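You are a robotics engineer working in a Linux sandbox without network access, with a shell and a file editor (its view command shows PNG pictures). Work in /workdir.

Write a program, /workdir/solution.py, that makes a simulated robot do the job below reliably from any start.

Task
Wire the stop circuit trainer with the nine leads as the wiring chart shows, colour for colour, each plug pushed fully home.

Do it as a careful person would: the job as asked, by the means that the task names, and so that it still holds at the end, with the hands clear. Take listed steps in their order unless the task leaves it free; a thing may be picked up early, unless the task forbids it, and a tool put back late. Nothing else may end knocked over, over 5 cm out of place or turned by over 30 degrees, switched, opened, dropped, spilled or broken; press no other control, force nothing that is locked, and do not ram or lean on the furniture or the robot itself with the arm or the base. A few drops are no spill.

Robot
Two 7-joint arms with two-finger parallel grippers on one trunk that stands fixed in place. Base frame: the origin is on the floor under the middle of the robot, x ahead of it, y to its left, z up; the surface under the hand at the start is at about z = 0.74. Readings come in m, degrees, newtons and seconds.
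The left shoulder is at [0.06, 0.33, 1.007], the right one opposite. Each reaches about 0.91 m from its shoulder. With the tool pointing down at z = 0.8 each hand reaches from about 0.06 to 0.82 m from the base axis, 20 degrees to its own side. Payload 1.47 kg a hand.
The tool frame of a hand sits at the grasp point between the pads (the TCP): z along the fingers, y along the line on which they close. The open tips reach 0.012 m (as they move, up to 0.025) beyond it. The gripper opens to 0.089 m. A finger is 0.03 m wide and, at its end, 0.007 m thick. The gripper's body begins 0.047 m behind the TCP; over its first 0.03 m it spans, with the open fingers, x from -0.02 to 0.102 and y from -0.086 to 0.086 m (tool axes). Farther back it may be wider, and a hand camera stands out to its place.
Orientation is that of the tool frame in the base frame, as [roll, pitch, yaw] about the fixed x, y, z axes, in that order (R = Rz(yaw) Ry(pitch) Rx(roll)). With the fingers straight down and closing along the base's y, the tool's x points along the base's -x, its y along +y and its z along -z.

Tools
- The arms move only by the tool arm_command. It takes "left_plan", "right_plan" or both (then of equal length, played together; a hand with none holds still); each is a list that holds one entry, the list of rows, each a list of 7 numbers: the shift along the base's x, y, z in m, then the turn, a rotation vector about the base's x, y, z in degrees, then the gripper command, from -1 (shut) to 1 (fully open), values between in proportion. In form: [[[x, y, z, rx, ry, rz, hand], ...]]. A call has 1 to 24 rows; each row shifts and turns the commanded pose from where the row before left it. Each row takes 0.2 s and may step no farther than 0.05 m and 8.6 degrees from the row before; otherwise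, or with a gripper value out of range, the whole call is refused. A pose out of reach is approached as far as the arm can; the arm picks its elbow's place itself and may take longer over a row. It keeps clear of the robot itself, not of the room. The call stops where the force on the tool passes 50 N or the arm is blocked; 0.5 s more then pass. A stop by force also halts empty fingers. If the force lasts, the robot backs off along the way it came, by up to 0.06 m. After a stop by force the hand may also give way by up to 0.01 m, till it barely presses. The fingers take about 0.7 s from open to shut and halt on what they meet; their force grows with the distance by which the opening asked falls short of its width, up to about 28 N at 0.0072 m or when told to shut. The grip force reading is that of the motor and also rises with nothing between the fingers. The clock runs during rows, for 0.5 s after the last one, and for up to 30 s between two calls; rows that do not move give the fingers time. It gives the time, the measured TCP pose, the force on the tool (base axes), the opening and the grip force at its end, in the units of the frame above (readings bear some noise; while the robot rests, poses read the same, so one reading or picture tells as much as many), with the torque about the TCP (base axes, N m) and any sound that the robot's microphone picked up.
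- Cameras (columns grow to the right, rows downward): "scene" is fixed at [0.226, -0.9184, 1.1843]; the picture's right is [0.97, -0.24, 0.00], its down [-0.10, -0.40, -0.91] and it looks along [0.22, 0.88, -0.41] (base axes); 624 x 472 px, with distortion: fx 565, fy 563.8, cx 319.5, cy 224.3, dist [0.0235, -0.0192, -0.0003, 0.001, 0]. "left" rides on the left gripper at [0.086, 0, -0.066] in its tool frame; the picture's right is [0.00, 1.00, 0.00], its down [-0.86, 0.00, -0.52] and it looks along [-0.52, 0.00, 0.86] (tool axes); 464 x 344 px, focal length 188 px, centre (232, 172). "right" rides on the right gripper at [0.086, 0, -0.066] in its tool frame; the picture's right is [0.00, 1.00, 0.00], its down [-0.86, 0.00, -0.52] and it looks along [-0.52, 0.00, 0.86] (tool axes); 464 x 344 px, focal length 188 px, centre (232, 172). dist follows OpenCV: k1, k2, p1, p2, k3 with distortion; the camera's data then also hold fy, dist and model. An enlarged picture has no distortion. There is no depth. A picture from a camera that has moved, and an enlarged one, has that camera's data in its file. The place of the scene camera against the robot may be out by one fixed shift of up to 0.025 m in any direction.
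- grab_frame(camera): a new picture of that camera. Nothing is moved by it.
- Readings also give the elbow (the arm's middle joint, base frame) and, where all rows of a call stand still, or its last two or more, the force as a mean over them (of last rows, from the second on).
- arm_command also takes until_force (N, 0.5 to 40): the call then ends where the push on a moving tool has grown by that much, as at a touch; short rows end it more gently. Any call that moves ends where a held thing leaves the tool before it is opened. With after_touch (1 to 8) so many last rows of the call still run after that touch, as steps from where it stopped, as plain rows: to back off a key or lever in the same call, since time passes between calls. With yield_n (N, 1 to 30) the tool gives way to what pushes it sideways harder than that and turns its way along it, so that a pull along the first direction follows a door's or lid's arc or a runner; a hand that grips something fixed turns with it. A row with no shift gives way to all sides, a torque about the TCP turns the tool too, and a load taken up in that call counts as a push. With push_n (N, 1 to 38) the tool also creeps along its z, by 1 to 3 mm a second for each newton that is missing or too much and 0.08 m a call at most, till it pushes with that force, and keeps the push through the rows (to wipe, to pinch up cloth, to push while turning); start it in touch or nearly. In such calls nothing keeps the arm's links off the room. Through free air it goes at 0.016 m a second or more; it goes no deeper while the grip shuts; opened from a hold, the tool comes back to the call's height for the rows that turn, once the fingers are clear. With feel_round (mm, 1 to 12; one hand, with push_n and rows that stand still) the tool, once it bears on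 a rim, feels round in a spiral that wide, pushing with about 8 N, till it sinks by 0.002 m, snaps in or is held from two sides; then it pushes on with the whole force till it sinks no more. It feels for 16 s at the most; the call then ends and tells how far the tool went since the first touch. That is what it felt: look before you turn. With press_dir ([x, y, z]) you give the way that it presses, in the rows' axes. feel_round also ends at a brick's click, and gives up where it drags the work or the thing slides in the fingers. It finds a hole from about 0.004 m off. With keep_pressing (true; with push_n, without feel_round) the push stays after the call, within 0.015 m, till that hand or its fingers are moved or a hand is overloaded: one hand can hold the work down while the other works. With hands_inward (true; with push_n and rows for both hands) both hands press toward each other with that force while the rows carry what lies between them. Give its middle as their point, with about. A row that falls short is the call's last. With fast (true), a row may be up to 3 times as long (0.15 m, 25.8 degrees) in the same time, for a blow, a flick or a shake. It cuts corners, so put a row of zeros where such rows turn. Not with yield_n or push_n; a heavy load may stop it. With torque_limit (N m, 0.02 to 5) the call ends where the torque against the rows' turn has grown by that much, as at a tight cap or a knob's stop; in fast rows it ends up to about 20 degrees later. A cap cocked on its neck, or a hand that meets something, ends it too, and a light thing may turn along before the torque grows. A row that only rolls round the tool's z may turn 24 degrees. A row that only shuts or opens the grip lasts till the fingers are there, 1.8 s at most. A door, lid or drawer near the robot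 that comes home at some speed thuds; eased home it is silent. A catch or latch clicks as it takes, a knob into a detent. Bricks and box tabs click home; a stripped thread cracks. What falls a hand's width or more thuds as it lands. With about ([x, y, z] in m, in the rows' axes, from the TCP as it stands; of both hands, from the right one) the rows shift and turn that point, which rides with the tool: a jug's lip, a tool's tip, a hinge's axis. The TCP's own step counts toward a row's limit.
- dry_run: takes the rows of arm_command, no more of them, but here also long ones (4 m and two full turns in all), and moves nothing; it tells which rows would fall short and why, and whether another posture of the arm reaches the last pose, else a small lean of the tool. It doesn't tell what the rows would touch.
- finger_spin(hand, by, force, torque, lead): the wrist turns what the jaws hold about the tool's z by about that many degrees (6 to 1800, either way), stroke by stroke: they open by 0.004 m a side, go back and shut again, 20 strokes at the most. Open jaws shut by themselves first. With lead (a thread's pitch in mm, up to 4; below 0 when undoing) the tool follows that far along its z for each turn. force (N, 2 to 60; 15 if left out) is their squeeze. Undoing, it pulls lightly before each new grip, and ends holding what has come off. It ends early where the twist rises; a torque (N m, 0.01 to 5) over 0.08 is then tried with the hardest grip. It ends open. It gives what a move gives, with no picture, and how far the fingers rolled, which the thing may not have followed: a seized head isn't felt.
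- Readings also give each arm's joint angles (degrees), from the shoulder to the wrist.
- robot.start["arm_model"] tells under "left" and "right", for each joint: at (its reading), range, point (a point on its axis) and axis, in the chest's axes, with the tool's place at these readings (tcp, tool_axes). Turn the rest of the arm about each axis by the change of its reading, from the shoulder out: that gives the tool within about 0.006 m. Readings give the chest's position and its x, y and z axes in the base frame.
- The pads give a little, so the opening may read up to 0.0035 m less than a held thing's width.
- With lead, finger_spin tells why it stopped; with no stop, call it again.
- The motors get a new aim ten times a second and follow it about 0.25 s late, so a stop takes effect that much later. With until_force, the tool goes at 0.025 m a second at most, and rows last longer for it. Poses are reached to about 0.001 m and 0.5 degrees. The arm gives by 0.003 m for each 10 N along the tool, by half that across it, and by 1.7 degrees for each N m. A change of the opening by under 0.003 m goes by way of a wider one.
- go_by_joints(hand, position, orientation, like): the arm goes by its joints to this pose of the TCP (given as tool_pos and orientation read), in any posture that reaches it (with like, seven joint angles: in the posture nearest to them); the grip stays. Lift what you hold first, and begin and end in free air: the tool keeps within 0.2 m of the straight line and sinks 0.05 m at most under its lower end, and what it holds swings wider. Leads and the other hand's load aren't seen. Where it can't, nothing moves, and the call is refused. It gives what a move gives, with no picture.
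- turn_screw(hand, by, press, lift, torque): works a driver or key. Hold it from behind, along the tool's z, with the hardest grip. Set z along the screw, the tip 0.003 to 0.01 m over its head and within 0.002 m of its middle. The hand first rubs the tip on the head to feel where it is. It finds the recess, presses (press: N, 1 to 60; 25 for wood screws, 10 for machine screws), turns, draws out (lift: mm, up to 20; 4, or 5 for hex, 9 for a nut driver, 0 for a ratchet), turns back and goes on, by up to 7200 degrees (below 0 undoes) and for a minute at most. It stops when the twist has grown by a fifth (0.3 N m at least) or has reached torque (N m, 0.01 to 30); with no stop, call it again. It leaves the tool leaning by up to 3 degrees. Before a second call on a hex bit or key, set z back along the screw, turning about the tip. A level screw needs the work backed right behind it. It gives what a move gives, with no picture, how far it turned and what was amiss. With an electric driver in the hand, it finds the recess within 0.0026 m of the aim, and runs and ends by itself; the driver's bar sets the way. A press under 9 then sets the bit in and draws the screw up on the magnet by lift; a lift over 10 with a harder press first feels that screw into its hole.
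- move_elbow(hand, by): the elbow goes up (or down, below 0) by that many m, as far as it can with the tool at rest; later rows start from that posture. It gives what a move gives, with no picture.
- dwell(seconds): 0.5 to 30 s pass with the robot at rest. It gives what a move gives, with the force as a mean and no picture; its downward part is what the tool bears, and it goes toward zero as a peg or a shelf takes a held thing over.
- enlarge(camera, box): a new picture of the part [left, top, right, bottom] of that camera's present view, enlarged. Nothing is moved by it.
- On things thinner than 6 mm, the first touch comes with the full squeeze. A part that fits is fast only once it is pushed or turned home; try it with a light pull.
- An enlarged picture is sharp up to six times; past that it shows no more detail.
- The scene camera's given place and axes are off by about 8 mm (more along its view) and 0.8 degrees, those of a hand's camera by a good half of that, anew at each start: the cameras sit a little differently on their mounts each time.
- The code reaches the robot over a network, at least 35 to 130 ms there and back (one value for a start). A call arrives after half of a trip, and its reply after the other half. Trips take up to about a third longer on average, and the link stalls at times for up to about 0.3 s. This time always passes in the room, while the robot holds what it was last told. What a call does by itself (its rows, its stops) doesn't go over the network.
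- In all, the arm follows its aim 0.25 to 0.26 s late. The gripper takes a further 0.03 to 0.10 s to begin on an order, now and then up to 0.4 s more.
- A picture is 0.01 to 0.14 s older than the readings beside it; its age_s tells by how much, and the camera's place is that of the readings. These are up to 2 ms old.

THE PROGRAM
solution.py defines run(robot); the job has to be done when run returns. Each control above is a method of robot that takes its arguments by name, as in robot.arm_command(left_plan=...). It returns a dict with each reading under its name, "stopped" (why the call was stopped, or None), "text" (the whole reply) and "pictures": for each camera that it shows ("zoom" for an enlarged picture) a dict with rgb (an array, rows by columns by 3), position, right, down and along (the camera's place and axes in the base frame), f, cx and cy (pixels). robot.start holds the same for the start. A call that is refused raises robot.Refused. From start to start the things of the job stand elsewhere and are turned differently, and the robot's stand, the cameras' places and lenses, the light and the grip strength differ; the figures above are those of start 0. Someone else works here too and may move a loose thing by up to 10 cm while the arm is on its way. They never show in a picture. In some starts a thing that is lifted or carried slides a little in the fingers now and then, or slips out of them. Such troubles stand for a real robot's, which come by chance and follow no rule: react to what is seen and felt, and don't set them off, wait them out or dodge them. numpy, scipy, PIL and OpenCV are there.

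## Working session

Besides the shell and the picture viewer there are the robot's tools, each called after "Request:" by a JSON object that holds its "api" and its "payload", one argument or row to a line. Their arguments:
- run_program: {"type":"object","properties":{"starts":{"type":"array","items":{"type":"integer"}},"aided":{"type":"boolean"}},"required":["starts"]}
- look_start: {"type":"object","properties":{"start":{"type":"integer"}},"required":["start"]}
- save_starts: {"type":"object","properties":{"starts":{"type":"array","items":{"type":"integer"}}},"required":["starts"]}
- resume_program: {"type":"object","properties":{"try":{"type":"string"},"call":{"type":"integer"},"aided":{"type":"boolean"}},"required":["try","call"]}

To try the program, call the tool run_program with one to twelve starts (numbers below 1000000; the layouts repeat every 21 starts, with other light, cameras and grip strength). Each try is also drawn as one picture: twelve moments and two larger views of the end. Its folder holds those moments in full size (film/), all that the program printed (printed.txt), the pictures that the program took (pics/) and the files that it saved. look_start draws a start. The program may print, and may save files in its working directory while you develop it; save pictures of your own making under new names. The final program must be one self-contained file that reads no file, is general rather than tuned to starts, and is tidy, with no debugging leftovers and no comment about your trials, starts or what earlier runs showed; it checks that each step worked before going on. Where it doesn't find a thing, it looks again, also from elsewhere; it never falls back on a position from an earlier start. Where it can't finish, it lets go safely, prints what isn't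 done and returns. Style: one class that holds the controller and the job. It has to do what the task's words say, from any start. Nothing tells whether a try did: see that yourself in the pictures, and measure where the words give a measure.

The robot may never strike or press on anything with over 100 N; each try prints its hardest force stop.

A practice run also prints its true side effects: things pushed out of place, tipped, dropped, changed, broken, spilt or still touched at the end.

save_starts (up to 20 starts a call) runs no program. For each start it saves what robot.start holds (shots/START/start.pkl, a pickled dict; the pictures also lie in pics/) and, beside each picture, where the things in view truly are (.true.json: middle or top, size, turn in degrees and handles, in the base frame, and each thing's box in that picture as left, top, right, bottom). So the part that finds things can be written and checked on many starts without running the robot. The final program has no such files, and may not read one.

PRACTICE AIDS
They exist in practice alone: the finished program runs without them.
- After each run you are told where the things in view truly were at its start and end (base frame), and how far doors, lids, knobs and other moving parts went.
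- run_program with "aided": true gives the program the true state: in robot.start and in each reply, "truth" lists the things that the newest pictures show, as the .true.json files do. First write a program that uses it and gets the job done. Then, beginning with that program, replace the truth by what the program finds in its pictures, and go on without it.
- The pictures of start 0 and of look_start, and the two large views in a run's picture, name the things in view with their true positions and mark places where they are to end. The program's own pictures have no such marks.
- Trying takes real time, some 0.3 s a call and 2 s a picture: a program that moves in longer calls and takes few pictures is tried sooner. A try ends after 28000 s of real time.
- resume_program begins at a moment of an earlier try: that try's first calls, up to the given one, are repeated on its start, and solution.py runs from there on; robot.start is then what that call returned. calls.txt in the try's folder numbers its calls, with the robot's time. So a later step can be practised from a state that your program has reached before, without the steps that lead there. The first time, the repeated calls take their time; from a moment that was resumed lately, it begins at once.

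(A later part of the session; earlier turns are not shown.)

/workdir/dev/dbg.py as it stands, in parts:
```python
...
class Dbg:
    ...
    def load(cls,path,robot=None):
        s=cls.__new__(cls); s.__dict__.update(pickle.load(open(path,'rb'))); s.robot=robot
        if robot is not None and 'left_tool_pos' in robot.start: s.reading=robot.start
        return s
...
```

Request:
{"api": "run_program", "payload": {
  "starts": [613,614,615,620,622,623,624,626,627,628]
}}

```text
start 613: the program ran to its end; ended at 4243 s after 2714 calls; force stops 0; side effects: none; picture: runs/042_start613/film.png
truly, at the start (base frame, m): yellow lead middle [0.528, 0.392, 0.746]; yellow plug middle [0.514, 0.467, 0.746], turned -99.0 degrees; yellow plug middle [0.568, 0.45, 0.746], turned 169.0 degrees; yellow lead middle [0.41, 0.293, 0.764]; yellow plug middle [0.455, 0.39, 0.746], turned -61.0 degrees; yellow plug middle [0.467, 0.217, 0.746], turned 8.0 degrees; green lead middle [0.519, 0.168, 0.758]; green plug middle [0.45, 0.177, 0.747], turned 2.0 degrees; green plug middle [0.439, 0.073, 0.764], turned -33.0 degrees; green lead middle [0.5, 0.17, 0.76]; green plug middle [0.478, 0.113, 0.768], turned -49.0 degrees; green plug middle [0.465, 0.266, 0.746], turned 6.0 degrees; black lead middle [0.491, 0.263, 0.756]; black plug middle [0.393, 0.291, 0.746], turned 97.0 degrees; black plug middle [0.479, 0.328, 0.768], turned -77.0 degrees; blue lead middle [0.356, -0.258, 0.751]
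truly, at the end (base frame, m): yellow lead middle [0.373, 0.151, 0.794]; yellow plug middle [0.303, 0.192, 0.781], turned -128.0 degrees; yellow plug middle [0.336, 0.105, 0.781], turned 91.0 degrees; yellow lead middle [0.435, 0.173, 0.797]; yellow plug middle [0.384, 0.107, 0.781], turned -61.0 degrees; yellow plug middle [0.384, 0.196, 0.781], turned -79.0 degrees; green lead middle [0.312, 0.184, 0.785]; green plug middle [0.258, 0.109, 0.781], turned 23.0 degrees; green plug middle [0.263, 0.198, 0.781], turned -53.0 degrees; green lead middle [0.248, 0.2, 0.79]; green plug middle [0.337, 0.198, 0.781], turned 44.0 degrees; green plug middle [0.296, 0.106, 0.781], turned 73.0 degrees; black lead middle [0.216, 0.054, 0.779]; black plug middle [0.26, 0.024, 0.781], turned 9.0 degrees; black plug middle [0.259, -0.061, 0.781], turned 10.0 degrees; blue lead middle [0.334, -0.148, 0.779]
All nine leads are wired, and each plug was felt to be home.

start 614: the program ran to its end; ended at 4975 s after 3140 calls; force stops 0; side effects: none; picture: runs/042_start614/film.png
truly, at the start (base frame, m): yellow lead middle [0.459, 0.291, 0.746]; yellow plug middle [0.407, 0.254, 0.747], turned 79.0 degrees; yellow plug middle [0.362, 0.25, 0.747], turned 56.0 degrees; yellow lead middle [0.491, 0.078, 0.76]; yellow plug middle [0.445, 0.101, 0.745], turned -104.0 degrees; yellow plug middle [0.455, -0.034, 0.746], turned -16.0 degrees; green lead middle [0.51, 0.093, 0.762]; green plug middle [0.453, 0.234, 0.749], turned 126.0 degrees; green plug middle [0.455, 0.035, 0.746], turned 176.0 degrees; green lead middle [0.606, -0.071, 0.745]; green plug middle [0.572, -0.095, 0.746], turned -141.0 degrees; green plug middle [0.562, -0.136, 0.746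], turned 136.0 degrees; black lead middle [0.5, -0.088, 0.76]; black plug middle [0.454, -0.087, 0.746], turned 14.0 degrees; black plug middle [0.438, -0.125, 0.763], turned 5.0 degrees; blue lead middle [0.5, -0.31, 0.751]
truly, at the end (base frame, m): yellow lead middle [0.345, -0.027, 0.8]; yellow plug middle [0.376, -0.003, 0.781], turned 71.0 degrees; yellow plug middle [0.376, -0.093, 0.781], turned 71.0 degrees; yellow lead middle [0.304, 0.0, 0.791]; yellow plug middle [0.296, -0.003, 0.781], turned 62.0 degrees; yellow plug middle [0.336, -0.094, 0.781], turned 76.0 degrees; green lead middle [0.383, -0.005, 0.787]; green plug middle [0.343, -0.001, 0.781], turned -38.0 degrees; green plug middle [0.303, -0.092, 0.781], turned -49.0 degrees; green lead middle [0.225, -0.009, 0.774]; green plug middle [0.259, -0.091, 0.781], turned 19.0 degrees; green plug middle [0.258, -0.001, 0.781], turned 30.0 degrees; black lead middle [0.309, -0.176, 0.781]; black plug middle [0.264, -0.264, 0.781], turned -74.0 degrees; black plug middle [0.261, -0.175, 0.781], turned -10.0 degrees; blue lead middle [0.387, -0.188, 0.784]
All nine leads are wired, and each plug was felt to be home.

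start 615: the program ran to its end; ended at 4013 s after 2586 calls; force stops 3, the hardest at 50 N; side effects: none; picture: runs/042_start615/film.png
truly, at the start (base frame, m): yellow lead middle [0.522, 0.264, 0.76]; yellow plug middle [0.46, 0.238, 0.745], turned -4.0 degrees; yellow plug middle [0.55, 0.327, 0.745], turned 175.0 degrees; yellow lead middle [0.416, 0.276, 0.746]; yellow plug middle [0.379, 0.232, 0.748], turned -158.0 degrees; yellow plug middle [0.374, 0.333, 0.747], turned 73.0 degrees; green lead middle [0.363, 0.406, 0.753]; green plug middle [0.294, 0.394, 0.745], turned 30.0 degrees; green plug middle [0.447, 0.33, 0.746], turned -113.0 degrees; green lead middle [0.483, 0.16, 0.762]; green plug middle [0.529, 0.287, 0.746], turned 69.0 degrees; green plug middle [0.45, 0.023, 0.746], turned 25.0 degrees; black lead middle [0.483, 0.021, 0.762]; black plug middle [0.463, 0.144, 0.747], turned -177.0 degrees; black plug middle [0.463, -0.091, 0.747], turned -173.0 degrees; blue lead middle [0.518, -0.146, 0.761]
truly, at the end (base frame, m): yellow lead middle [0.294, -0.003, 0.787]; yellow plug middle [0.337, 0.002, 0.781], turned 127.0 degrees; yellow plug middle [0.304, 0.093, 0.781], turned -119.0 degrees; yellow lead middle [0.316, 0.055, 0.795]; yellow plug middle [0.376, 0.097, 0.781], turned 61.0 degrees; yellow plug middle [0.376, 0.006, 0.781], turned 74.0 degrees; green lead middle [0.263, 0.041, 0.786]; green plug middle [0.259, 0.009, 0.781], turned 12.0 degrees; green plug middle [0.258, 0.099, 0.781], turned 25.0 degrees; green lead middle [0.361, 0.099, 0.789]; green plug middle [0.297, 0.008, 0.781], turned 39.0 degrees; green plug middle [0.34, 0.1, 0.781], turned 2.0 degrees; black lead middle [0.264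, -0.173, 0.795]; black plug middle [0.264, -0.167, 0.781], turned -121.0 degrees; black plug middle [0.259, -0.084, 0.781], turned 159.0 degrees; blue lead middle [0.371, -0.085, 0.79]
All nine leads are wired, and each plug was felt to be home.

start 620: the program ran to its end; ended at 7396 s after 4790 calls; force stops 1, the hardest at 50 N; side effects: none; picture: runs/042_start620/film.png
truly, at the start (base frame, m): yellow lead middle [0.523, 0.397, 0.746]; yellow plug middle [0.452, 0.468, 0.746], turned 33.0 degrees; yellow plug middle [0.529, 0.418, 0.746], turned -83.0 degrees; yellow lead middle [0.423, 0.355, 0.747]; yellow plug middle [0.5, 0.26, 0.746], turned -12.0 degrees; yellow plug middle [0.471, 0.36, 0.745], turned -120.0 degrees; green lead middle [0.383, 0.266, 0.747]; green plug middle [0.295, 0.297, 0.746], turned 133.0 degrees; green plug middle [0.378, 0.324, 0.746], turned 54.0 degrees; green lead middle [0.484, 0.298, 0.756]; green plug middle [0.547, 0.368, 0.746], turned -168.0 degrees; green plug middle [0.497, 0.148, 0.747], turned 133.0 degrees; black lead middle [0.573, -0.094, 0.755]; black plug middle [0.503, -0.103, 0.747], turned -168.0 degrees; black plug middle [0.544, -0.007, 0.768], turned -90.0 degrees; blue lead middle [0.576, 0.021, 0.758]
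truly, at the end (base frame, m): yellow lead middle [0.382, 0.129, 0.8]; yellow plug middle [0.426, 0.147, 0.781], turned 60.0 degrees; yellow plug middle [0.426, 0.056, 0.781], turned 71.0 degrees; yellow lead middle [0.394, 0.095, 0.8]; yellow plug middle [0.386, 0.054, 0.781], turned 103.0 degrees; yellow plug middle [0.348, 0.141, 0.781], turned 149.0 degrees; green lead middle [0.354, 0.123, 0.798]; green plug middle [0.314, 0.057, 0.781], turned -67.0 degrees; green plug middle [0.309, 0.149, 0.781], turned 10.0 degrees; green lead middle [0.33, 0.058, 0.787]; green plug middle [0.354, 0.056, 0.781], turned -79.0 degrees; green plug middle [0.387, 0.142, 0.781], turned 127.0 degrees; black lead middle [0.256, -0.111, 0.764]; black plug middle [0.306, -0.031, 0.781], turned 102.0 degrees; black plug middle [0.309, -0.119, 0.781], turned 166.0 degrees; blue lead middle [0.31, -0.062, 0.796]
All nine leads are wired, and each plug was felt to be home.

start 622: the program ran to its end; ended at 3712 s after 2438 calls; force stops 1, the hardest at 50 N; side effects: none; picture: runs/042_start622/film.png
truly, at the start (base frame, m): yellow lead middle [0.709, 0.276, 0.75]; yellow plug middle [0.622, 0.239, 0.746], turned -167.0 degrees; yellow plug middle [0.676, 0.192, 0.746], turned -77.0 degrees; yellow lead middle [0.374, 0.183, 0.75]; yellow plug middle [0.444, 0.107, 0.747], turned -164.0 degrees; yellow plug middle [0.359, 0.219, 0.745], turned -83.0 degrees; green lead middle [0.618, 0.012, 0.749]; green plug middle [0.611, -0.024, 0.764], turned 80.0 degrees; green plug middle [0.615, -0.067, 0.746], turned -17.0 degrees; green lead middle [0.57, -0.03, 0.756]; green plug middle [0.502, 0.097, 0.747], turned 19.0 degrees; green plug middle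 [0.51, -0.095, 0.747], turned -38.0 degrees; black lead middle [0.537, -0.227, 0.764]; black plug middle [0.499, -0.351, 0.746], turned -77.0 degrees; black plug middle [0.545, -0.157, 0.768], turned -90.0 degrees; blue lead middle [0.658, -0.184, 0.757]
truly, at the end (base frame, m): yellow lead middle [0.437, -0.038, 0.79]; yellow plug middle [0.434, -0.004, 0.781], turned -72.0 degrees; yellow plug middle [0.433, -0.091, 0.781], turned -35.0 degrees; yellow lead middle [0.375, 0.031, 0.788]; yellow plug middle [0.346, -0.003, 0.781], turned 65.0 degrees; yellow plug middle [0.391, -0.091, 0.781], turned -15.0 degrees; green lead middle [0.3, 0.001, 0.787]; green plug middle [0.307, -0.002, 0.781], turned 49.0 degrees; green plug middle [0.306, -0.096, 0.781], turned 101.0 degrees; green lead middle [0.348, -0.071, 0.79]; green plug middle [0.346, -0.093, 0.781], turned 59.0 degrees; green plug middle [0.39, -0.009, 0.781], turned -176.0 degrees; black lead middle [0.303, -0.284, 0.802]; black plug middle [0.306, -0.181, 0.781], turned 108.0 degrees; black plug middle [0.307, -0.268, 0.781], turned 136.0 degrees; blue lead middle [0.335, -0.196, 0.791]
All nine leads are wired, and each plug was felt to be home.

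start 623: the program ran to its end; ended at 5411 s after 3456 calls; force stops 4, the hardest at 50 N; side effects: none; picture: runs/042_start623/film.png
truly, at the start (base frame, m): yellow lead middle [0.482, 0.362, 0.747]; yellow plug middle [0.435, 0.377, 0.746], turned -7.0 degrees; yellow plug middle [0.471, 0.478, 0.746], turned 132.0 degrees; yellow lead middle [0.555, 0.303, 0.748]; yellow plug middle [0.498, 0.386, 0.746], turned 115.0 degrees; yellow plug middle [0.538, 0.377, 0.747], turned 6.0 degrees; green lead middle [0.683, 0.235, 0.749]; green plug middle [0.679, 0.373, 0.746], turned -12.0 degrees; green plug middle [0.573, 0.108, 0.761], turned -29.0 degrees; green lead middle [0.618, -0.076, 0.755]; green plug middle [0.542, 0.036, 0.747], turned 7.0 degrees; green plug middle [0.558, -0.161, 0.747], turned -63.0 degrees; black lead middle [0.598, 0.076, 0.761]; black plug middle [0.555, 0.083, 0.746], turned 165.0 degrees; black plug middle [0.56, -0.019, 0.757], turned 27.0 degrees; blue lead middle [0.665, -0.003, 0.761]
truly, at the end (base frame, m): yellow lead middle [0.556, 0.166, 0.773]; yellow plug middle [0.484, 0.197, 0.781], turned -68.0 degrees; yellow plug middle [0.484, 0.104, 0.781], turned -103.0 degrees; yellow lead middle [0.472, 0.171, 0.796]; yellow plug middle [0.403, 0.192, 0.781], turned -131.0 degrees; yellow plug middle [0.436, 0.107, 0.781], turned 61.0 degrees; green lead middle [0.277, 0.17, 0.741]; green plug middle [0.356, 0.106, 0.781], turned 80.0 degrees; green plug middle [0.357, 0.198, 0.781], turned 50.0 degrees; green lead middle [0.351, 0.19, 0.786]; green plug middle [0.436, 0.196, 0.781], turned 71.0 degrees; green plug middle [0.397, 0.109, 0.781], turned 39.0 degrees; black lead middle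 [0.355, -0.056, 0.781]; black plug middle [0.357, 0.017, 0.781], turned 141.0 degrees; black plug middle [0.357, -0.062, 0.781], turned 49.0 degrees; blue lead middle [0.439, -0.096, 0.79]
All nine leads are wired, and each plug was felt to be home.

start 624: the program ran to its end; ended at 3313 s after 2016 calls; force stops 0; side effects: none; picture: runs/042_start624/film.png
truly, at the start (base frame, m): yellow lead middle [0.532, 0.276, 0.765]; yellow plug middle [0.459, 0.247, 0.746], turned 125.0 degrees; yellow plug middle [0.461, 0.296, 0.746], turned 36.0 degrees; yellow lead middle [0.691, 0.228, 0.748]; yellow plug middle [0.619, 0.281, 0.747], turned 60.0 degrees; yellow plug middle [0.594, 0.147, 0.768], turned -90.0 degrees; green lead middle [0.6, 0.119, 0.765]; green plug middle [0.549, 0.095, 0.745], turned -25.0 degrees; green lead middle [0.612, 0.181, 0.75]; green plug middle [0.62, 0.334, 0.746], turned -47.0 degrees; green plug middle [0.595, 0.012, 0.768], turned -89.0 degrees; black lead middle [0.605, -0.031, 0.763]; black plug middle [0.544, -0.034, 0.749], turned 1.0 degrees; black plug middle [0.555, 0.03, 0.746], turned 24.0 degrees; blue lead middle [0.635, -0.334, 0.75]; blue plug middle [0.541, -0.323, 0.747], turned 16.0 degrees
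truly, at the end (base frame, m): yellow lead middle [0.456, 0.11, 0.786]; yellow plug middle [0.438, 0.009, 0.781], turned 21.0 degrees; yellow plug middle [0.397, 0.098, 0.781], turned 44.0 degrees; yellow lead middle [0.481, 0.049, 0.788]; yellow plug middle [0.476, 0.006, 0.781], turned 79.0 degrees; yellow plug middle [0.476, 0.096, 0.781], turned 84.0 degrees; green lead middle [0.301, 0.068, 0.767]; green plug middle [0.356, 0.007, 0.781], turned 63.0 degrees; green plug middle [0.357, 0.099, 0.781], turned 37.0 degrees; green lead middle [0.393, 0.077, 0.809]; green plug middle [0.396, 0.006, 0.781], turned 73.0 degrees; green plug middle [0.436, 0.097, 0.781], turned 66.0 degrees; black lead middle [0.337, -0.164, 0.785]; black plug middle [0.356, -0.078, 0.781], turned 68.0 degrees; black plug middle [0.357, -0.168, 0.781], turned 140.0 degrees; blue lead middle [0.37, -0.185, 0.782]
All nine leads are wired, and each plug was felt to be home.

start 626: the program ran to its end; ended at 4020 s after 2589 calls; force stops 2, the hardest at 50 N; side effects: none; picture: runs/042_start626/film.png
truly, at the start (base frame, m): yellow lead middle [0.556, 0.029, 0.758]; yellow plug middle [0.504, -0.005, 0.747], turned 55.0 degrees; yellow plug middle [0.501, -0.074, 0.747], turned 40.0 degrees; yellow lead middle [0.585, 0.225, 0.764]; yellow plug middle [0.589, 0.278, 0.745], turned -54.0 degrees; yellow plug middle [0.551, 0.265, 0.746], turned -119.0 degrees; green lead middle [0.382, 0.193, 0.743]; green plug middle [0.354, 0.288, 0.746], turned -24.0 degrees; green plug middle [0.331, 0.238, 0.746], turned 37.0 degrees; green lead middle [0.54, 0.065, 0.757]; green plug middle [0.482, 0.144, 0.746], turned -89.0 degrees; green plug middle [0.544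, -0.039, 0.768], turned -90.0 degrees; black lead middle [0.512, -0.058, 0.761]; black plug middle [0.521, 0.083, 0.768], turned 100.0 degrees; black plug middle [0.51, -0.208, 0.747], turned 167.0 degrees; blue lead middle [0.539, -0.156, 0.755]
truly, at the end (base frame, m): yellow lead middle [0.371, -0.037, 0.801]; yellow plug middle [0.427, 0.042, 0.781], turned 143.0 degrees; yellow plug middle [0.426, -0.046, 0.781], turned 112.0 degrees; yellow lead middle [0.385, 0.017, 0.794]; yellow plug middle [0.346, 0.047, 0.781], turned 60.0 degrees; yellow plug middle [0.386, -0.045, 0.781], turned 90.0 degrees; green lead middle [0.276, 0.029, 0.779]; green plug middle [0.306, -0.044, 0.781], turned 75.0 degrees; green plug middle [0.306, 0.048, 0.781], turned 53.0 degrees; green lead middle [0.361, 0.048, 0.787]; green plug middle [0.388, 0.049, 0.781], turned 23.0 degrees; green plug middle [0.348, -0.041, 0.781], turned 29.0 degrees; black lead middle [0.335, -0.175, 0.788]; black plug middle [0.306, -0.217, 0.781], turned 118.0 degrees; black plug middle [0.306, -0.129, 0.781], turned 78.0 degrees; blue lead middle [0.328, -0.225, 0.809]
All nine leads are wired, and each plug was felt to be home.

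start 627: the program ran to its end; ended at 4688 s after 2981 calls; force stops 0; side effects: none; picture: runs/042_start627/film.png
truly, at the start (base frame, m): yellow lead middle [0.523, 0.248, 0.747]; yellow plug middle [0.545, 0.297, 0.745], turned 66.0 degrees; yellow plug middle [0.504, 0.325, 0.746], turned 159.0 degrees; yellow lead middle [0.629, 0.089, 0.762]; yellow plug middle [0.563, 0.215, 0.747], turned 105.0 degrees; yellow plug middle [0.607, 0.029, 0.745], turned 23.0 degrees; green lead middle [0.619, -0.031, 0.754]; green plug middle [0.613, -0.175, 0.747], turned -177.0 degrees; green plug middle [0.644, 0.029, 0.768], turned -90.0 degrees; green lead middle [0.622, -0.079, 0.751]; green plug middle [0.608, 0.106, 0.747], turned -47.0 degrees; green plug middle [0.608, -0.225, 0.747], turned -64.0 degrees; black lead middle [0.646, 0.024, 0.76]; black plug middle [0.619, 0.165, 0.762], turned -70.0 degrees; black plug middle [0.605, -0.081, 0.746], turned 97.0 degrees; blue lead middle [0.579, -0.401, 0.749]
truly, at the end (base frame, m): yellow lead middle [0.475, 0.002, 0.792]; yellow plug middle [0.529, -0.041, 0.781], turned 16.0 degrees; yellow plug middle [0.526, 0.047, 0.781], turned 65.0 degrees; yellow lead middle [0.431, 0.063, 0.784]; yellow plug middle [0.486, -0.043, 0.781], turned 68.0 degrees; yellow plug middle [0.446, 0.048, 0.781], turned 52.0 degrees; green lead middle [0.38, -0.032, 0.781]; green plug middle [0.406, -0.046, 0.781], turned 98.0 degrees; green plug middle [0.409, 0.041, 0.781], turned 166.0 degrees; green lead middle [0.557, 0.155, 0.784]; green plug middle [0.634, 0.282, 0.751], turned -106.0 degrees; green plug middle [0.495, 0.045, 0.784], turned -96.0 degrees; black lead middle [0.364, -0.161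, 0.765]; black plug middle [0.407, -0.218, 0.781], turned 132.0 degrees; black plug middle [0.406, -0.131, 0.781], turned 102.0 degrees; blue lead middle [0.514, -0.224, 0.785]
Not done: green C to G

start 628: the program ran to its end; ended at 5119 s after 3069 calls; force stops 1, the hardest at 50 N; side effects: none; picture: runs/042_start628/film.png
truly, at the start (base frame, m): yellow lead middle [0.581, 0.45, 0.749]; yellow plug middle [0.473, 0.432, 0.746], turned 159.0 degrees; yellow plug middle [0.53, 0.471, 0.746], turned 73.0 degrees; yellow lead middle [0.708, 0.287, 0.75]; yellow plug middle [0.676, 0.4, 0.746], turned -5.0 degrees; yellow plug middle [0.603, 0.185, 0.747], turned 38.0 degrees; green lead middle [0.512, 0.318, 0.75]; green plug middle [0.489, 0.36, 0.746], turned 18.0 degrees; green plug middle [0.54, 0.375, 0.746], turned -37.0 degrees; green lead middle [0.604, -0.02, 0.75]; green plug middle [0.605, 0.12, 0.748], turned 36.0 degrees; green plug middle [0.557, -0.177, 0.747], turned 119.0 degrees; black lead middle [0.605, 0.078, 0.753]; black plug middle [0.605, 0.249, 0.75], turned -103.0 degrees; black plug middle [0.609, -0.083, 0.747], turned 168.0 degrees; blue lead middle [0.662, -0.102, 0.753]
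truly, at the end (base frame, m): yellow lead middle [0.411, 0.159, 0.782]; yellow plug middle [0.487, 0.108, 0.781], turned 49.0 degrees; yellow plug middle [0.446, 0.198, 0.781], turned 56.0 degrees; yellow lead middle [0.565, 0.196, 0.791]; yellow plug middle [0.533, 0.198, 0.781], turned -52.0 degrees; yellow plug middle [0.533, 0.109, 0.781], turned -39.0 degrees; green lead middle [0.379, 0.156, 0.773]; green plug middle [0.406, 0.106, 0.781], turned 82.0 degrees; green plug middle [0.407, 0.199, 0.781], turned 36.0 degrees; green lead middle [0.439, 0.14, 0.801]; green plug middle [0.486, 0.196, 0.781], turned 77.0 degrees; green plug middle [0.447, 0.108, 0.781], turned 50.0 degrees; black lead middle [0.439, -0.031, 0.786]; black plug middle [0.411, 0.016, 0.781], turned -162.0 degrees; black plug middle [0.407, -0.062, 0.781], turned 43.0 degrees; blue lead middle [0.537, -0.039, 0.793]
All nine leads are wired, and each plug was felt to be home.
```

```bash
cd /workdir; ls runs/042_start627 runs/042_start627/film; ls runs/042_start627/pics | wc -l; ls runs/042_start627/pics | tail -5; cat runs/042_start627/printed.txt; tail -3 runs/042_start627/calls.txt; python -c "
from PIL import Image
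import glob
for f in sorted(glob.glob('runs/042_start627/film/*.png'))[-3:]+['runs/042_start627/film.png']: print(f, Image.open(f).size)"; for r in runs/042_*; do cat $r/printed.txt | sort | uniq -c; done; du -sh .
```

```text
runs/042_start627:
calls.txt
film
film.png
pics
printed.txt
solution.py

runs/042_start627/film:
00_0s.png
01_95s.png
02_204s.png
03_518s.png
04_797s.png
05_1211s.png
06_1656s.png
07_2382s.png
08_2781s.png
09_3422s.png
10_4000s.png
11_4688s.png
1126
981_zoom.png
984_zoom.json
984_zoom.png
987_zoom.json
987_zoom.png
Not done: green C to G
2979 4684.8 s go_by_joints
2980 4685.8 s arm_command
2981 4688.4 s arm_command
runs/042_start627/film/09_3422s.png (640, 400)
runs/042_start627/film/10_4000s.png (640, 400)
runs/042_start627/film/11_4688s.png (640, 400)
runs/042_start627/film.png (1280, 1000)
      1 All nine leads are wired, and each plug was felt to be home.
      1 All nine leads are wired, and each plug was felt to be home.
      1 All nine leads are wired, and each plug was felt to be home.
      1 All nine leads are wired, and each plug was felt to be home.
      1 All nine leads are wired, and each plug was felt to be home.
      1 All nine leads are wired, and each plug was felt to be home.
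      1 All nine leads are wired, and each plug was felt to be home.
      1 All nine leads are wired, and each plug was felt to be home.
      1 Not done: green C to G
      1 All nine leads are wired, and each plug was felt to be home.
1.3G	.
```

View /workdir/runs/042_start627/film.png

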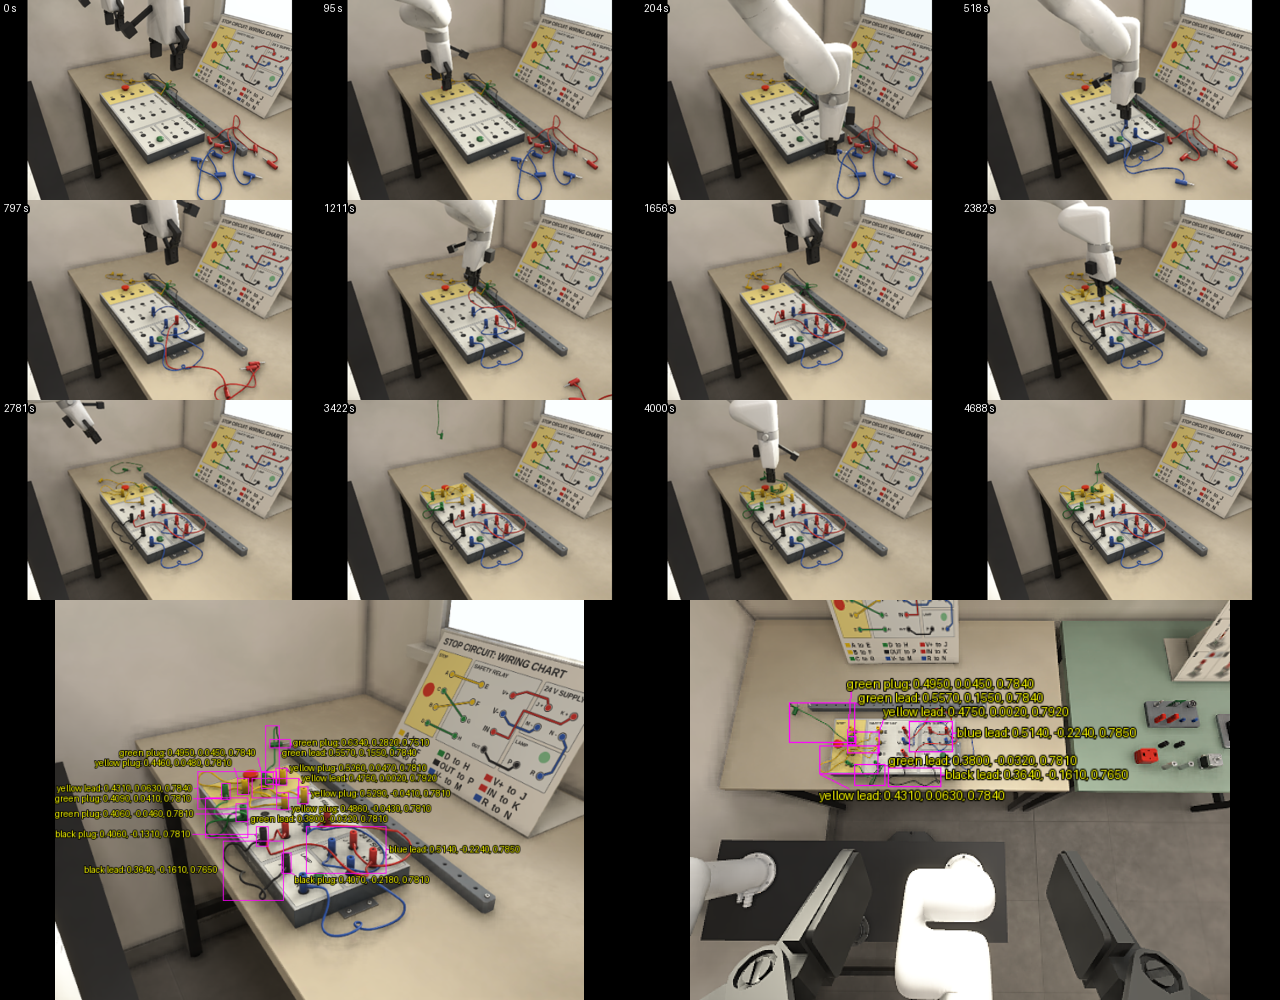

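```bash
cd /workdir; cat > dev/ends.py <<'E'
import cv2,glob,numpy as np
ims=[]
for n in (613,614,615,620,622,623,624,626,628):
    f=sorted(glob.glob('runs/042_start%d/film/*.png'%n))[-1]; im=cv2.imread(f)
    h=cv2.cvtColor(im,cv2.COLOR_BGR2HSV); first=cv2.imread(sorted(glob.glob('runs/042_start%d/film/*.png'%n))[0])
    m=(h[...,1]>150)&(h[...,2]>60)&(np.abs(im.astype(int)-first).sum(2)>80)
    ys,xs=np.nonzero(m); cx,cy=int(np.median(xs))-12,int(np.median(ys))-8
    x0,y0=np.clip(cx-115,0,640-230),np.clip(cy-80,0,400-160)
    c=cv2.resize(im[y0:y0+160,x0:x0+230],None,fx=2.6,fy=2.6,interpolation=cv2.INTER_CUBIC); cv2.putText(c,str(n),(5,25),0,0.9,(255,0,255),2); ims.append(c)
cv2.imwrite('pics/ends.png',np.vstack([np.hstack(ims[k:k+3]) for k in (0,3,6)]))
fs=sorted(glob.glob('runs/042_start627/pics/*_zoom.png'),key=lambda f:int(f.split('/')[-1].split('_')[0]))
import json
calls={int(l.split()[0]):l.split()[1] for l in open('runs/042_start627/calls.txt')}
print([ (int(f.split('/')[-1].split('_')[0]),calls.get(int(f.split('/')[-1].split('_')[0])),round(json.load(open(f[:-3]+'json')).get('f',0))) for f in fs[-330::6]])
print(json.load(open(fs[-1][:-3]+'json')))
ims=[cv2.resize(cv2.imread(f),(464,344)) for f in fs[-16:]]
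cv2.imwrite('pics/fail.png',cv2.resize(np.vstack([np.hstack(ims[k:k+4]) for k in (0,4,8,12)]),None,fx=.85,fy=.85,interpolation=cv2.INTER_AREA))
E
python dev/ends.py
```

```text
[(1216, '1976.9', 267), (1232, '1998.5', 266), (1247, '2017.0', 472), (1297, '2106.3', 244), (1315, '2134.6', 266), (1334, '2159.0', 467), (1392, '2257.1', 518), (1454, '2358.7', 246), (1469, '2377.2', 247), (1488, '2404.3', 479), (1531, '2488.8', 474), (1591, '2572.6', 476), (1649, '2653.6', 529), (1684, '2695.9', 247), (1701, '2720.5', 244), (1718, '2770.6', 479), (1744, '2800.4', 246), (1761, '2823.5', 244), (1799, '2897.4', 266), (1815, '2917.7', 247), (1832, '2943.0', 476), (1869, '3009.1', 243), (1887, '3039.1', 246), (1904, '3089.7', 480), (1960, '3166.6', 513), (2030, '3273.9', 244), (2044, '3291.3', 242), (2061, '3322.1', 480), (2094, '3361.5', 479), (2145, '3455.2', 247), (2160, '3477.2', 266), (2184, '3509.3', 518), (2245, '3592.8', 529), (2278, '3660.4', 246), (2294, '3679.5', 244), (2313, '3708.0', 522), (2370, '3778.5', 479), (2405, '3829.3', 479), (2445, '3896.4', 267), (2459, '3914.0', 267), (2497, '3970.8', 452), (2525, '4011.6', 449), (2583, '4096.0', 526), (2618, '4135.5', 518), (2673, '4230.2', 247), (2687, '4248.2', 248), (2724, '4303.4', 452), (2753, '4347.1', 450), (2790, '4400.1', 479), (2844, '4472.8', 479), (2878, '4544.2', 479), (2914, '4588.7', 258), (2930, '4609.0', 245), (2969, '4669.0', 448), (3011, None, 516)]
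{'position': [0.4898, 0.1389, 0.9989], 'right': [-0.0017, -1.0, -0.0023], 'down': [-0.9468, 0.0009, 0.3218], 'along': [-0.3218, 0.0027, -0.9468], 'f': 482.2, 'cx': 20.5, 'cy': 336.1, 'age_s': 0.034}
```

View /workdir/pics/ends.png

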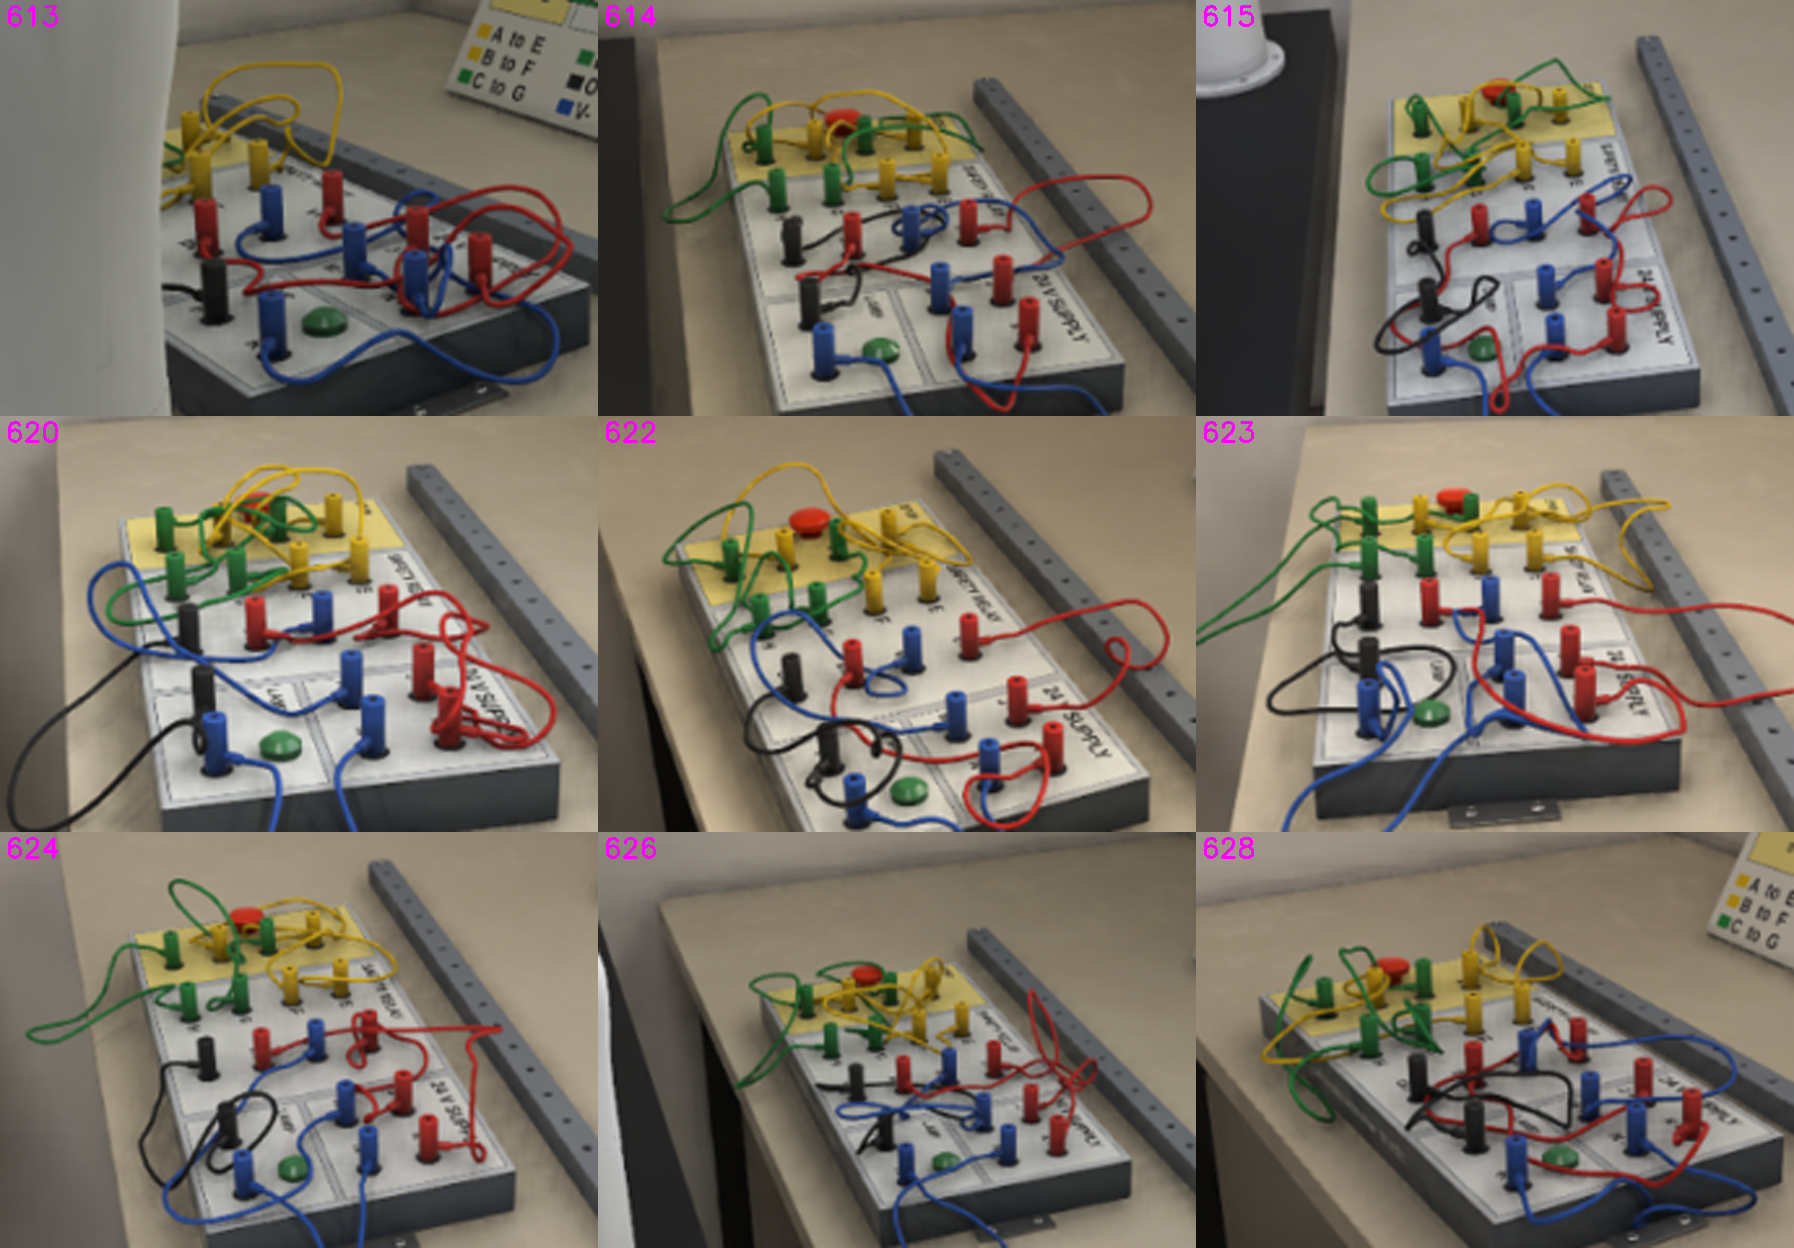

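View /workdir/pics/fail.png

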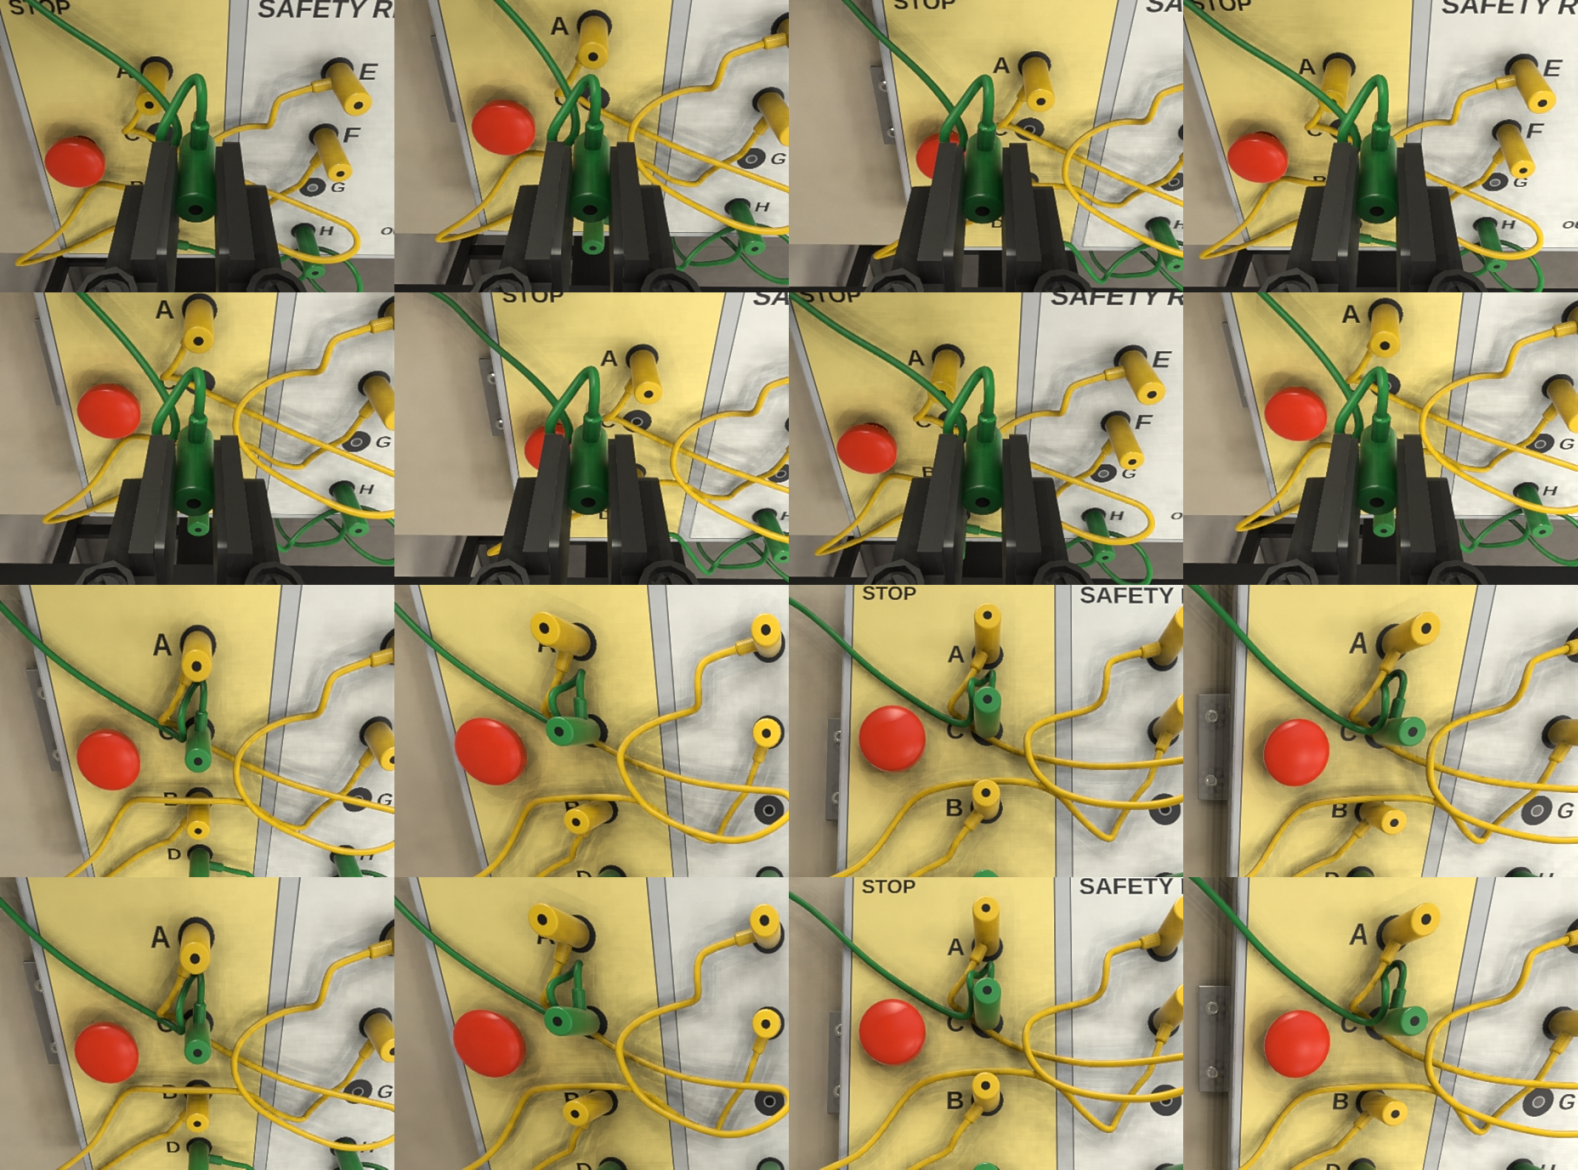

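```bash
cd /workdir; cat > dev/pairs.py <<'E'
import cv2,glob,json,numpy as np
E={613:(.38,.105),614:(.38,-.095),615:(.38,.005),620:(.43,.055),622:(.43,-.095),623:(.48,.105),624:(.48,.005),626:(.43,-.045),628:(.53,.105)}
ims=[]
for n,(ex,ey) in E.items():
    fs=sorted(glob.glob('runs/042_start%d/pics/*_zoom.json'%n),key=lambda f:-int(f.split('/')[-1].split('_')[0]))
    js=[(f,json.load(open(f))) for f in fs]; js=[(f,j) for f,j in js if j['f']<300][:12]
    c=np.array([ex-.04,ey-.19,.785])
    f,j=min(js,key=lambda t:np.linalg.norm((np.array(t[1]['position'])-c)[:2]))
    A=np.array([j['right'],j['down'],j['along']]); M=np.array([[j['f'],0,j['cx']],[0,j['f'],j['cy']],[0,0,1]])@np.c_[A,-A@j['position']]
    p=.00065; H=M@np.array([[0,-p,c[0]+.15],[-p,0,c[1]+.16],[0,0,c[2]],[0,0,1]])
    im=cv2.warpPerspective(cv2.imread(f[:-4]+'png'),H,(540,460),flags=cv2.INTER_CUBIC|cv2.WARP_INVERSE_MAP); cv2.putText(im,'%d'%n,(5,25),0,0.9,(255,0,255),2); ims.append(im)
cv2.imwrite('pics/pairs.png',np.vstack([np.hstack(ims[k:k+3]) for k in (0,3,6)]))
E
python dev/pairs.py; cmp solution.py runs/042_start613/solution.py && echo "solution.py is the tested file"
```

```text
solution.py is the tested file
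```

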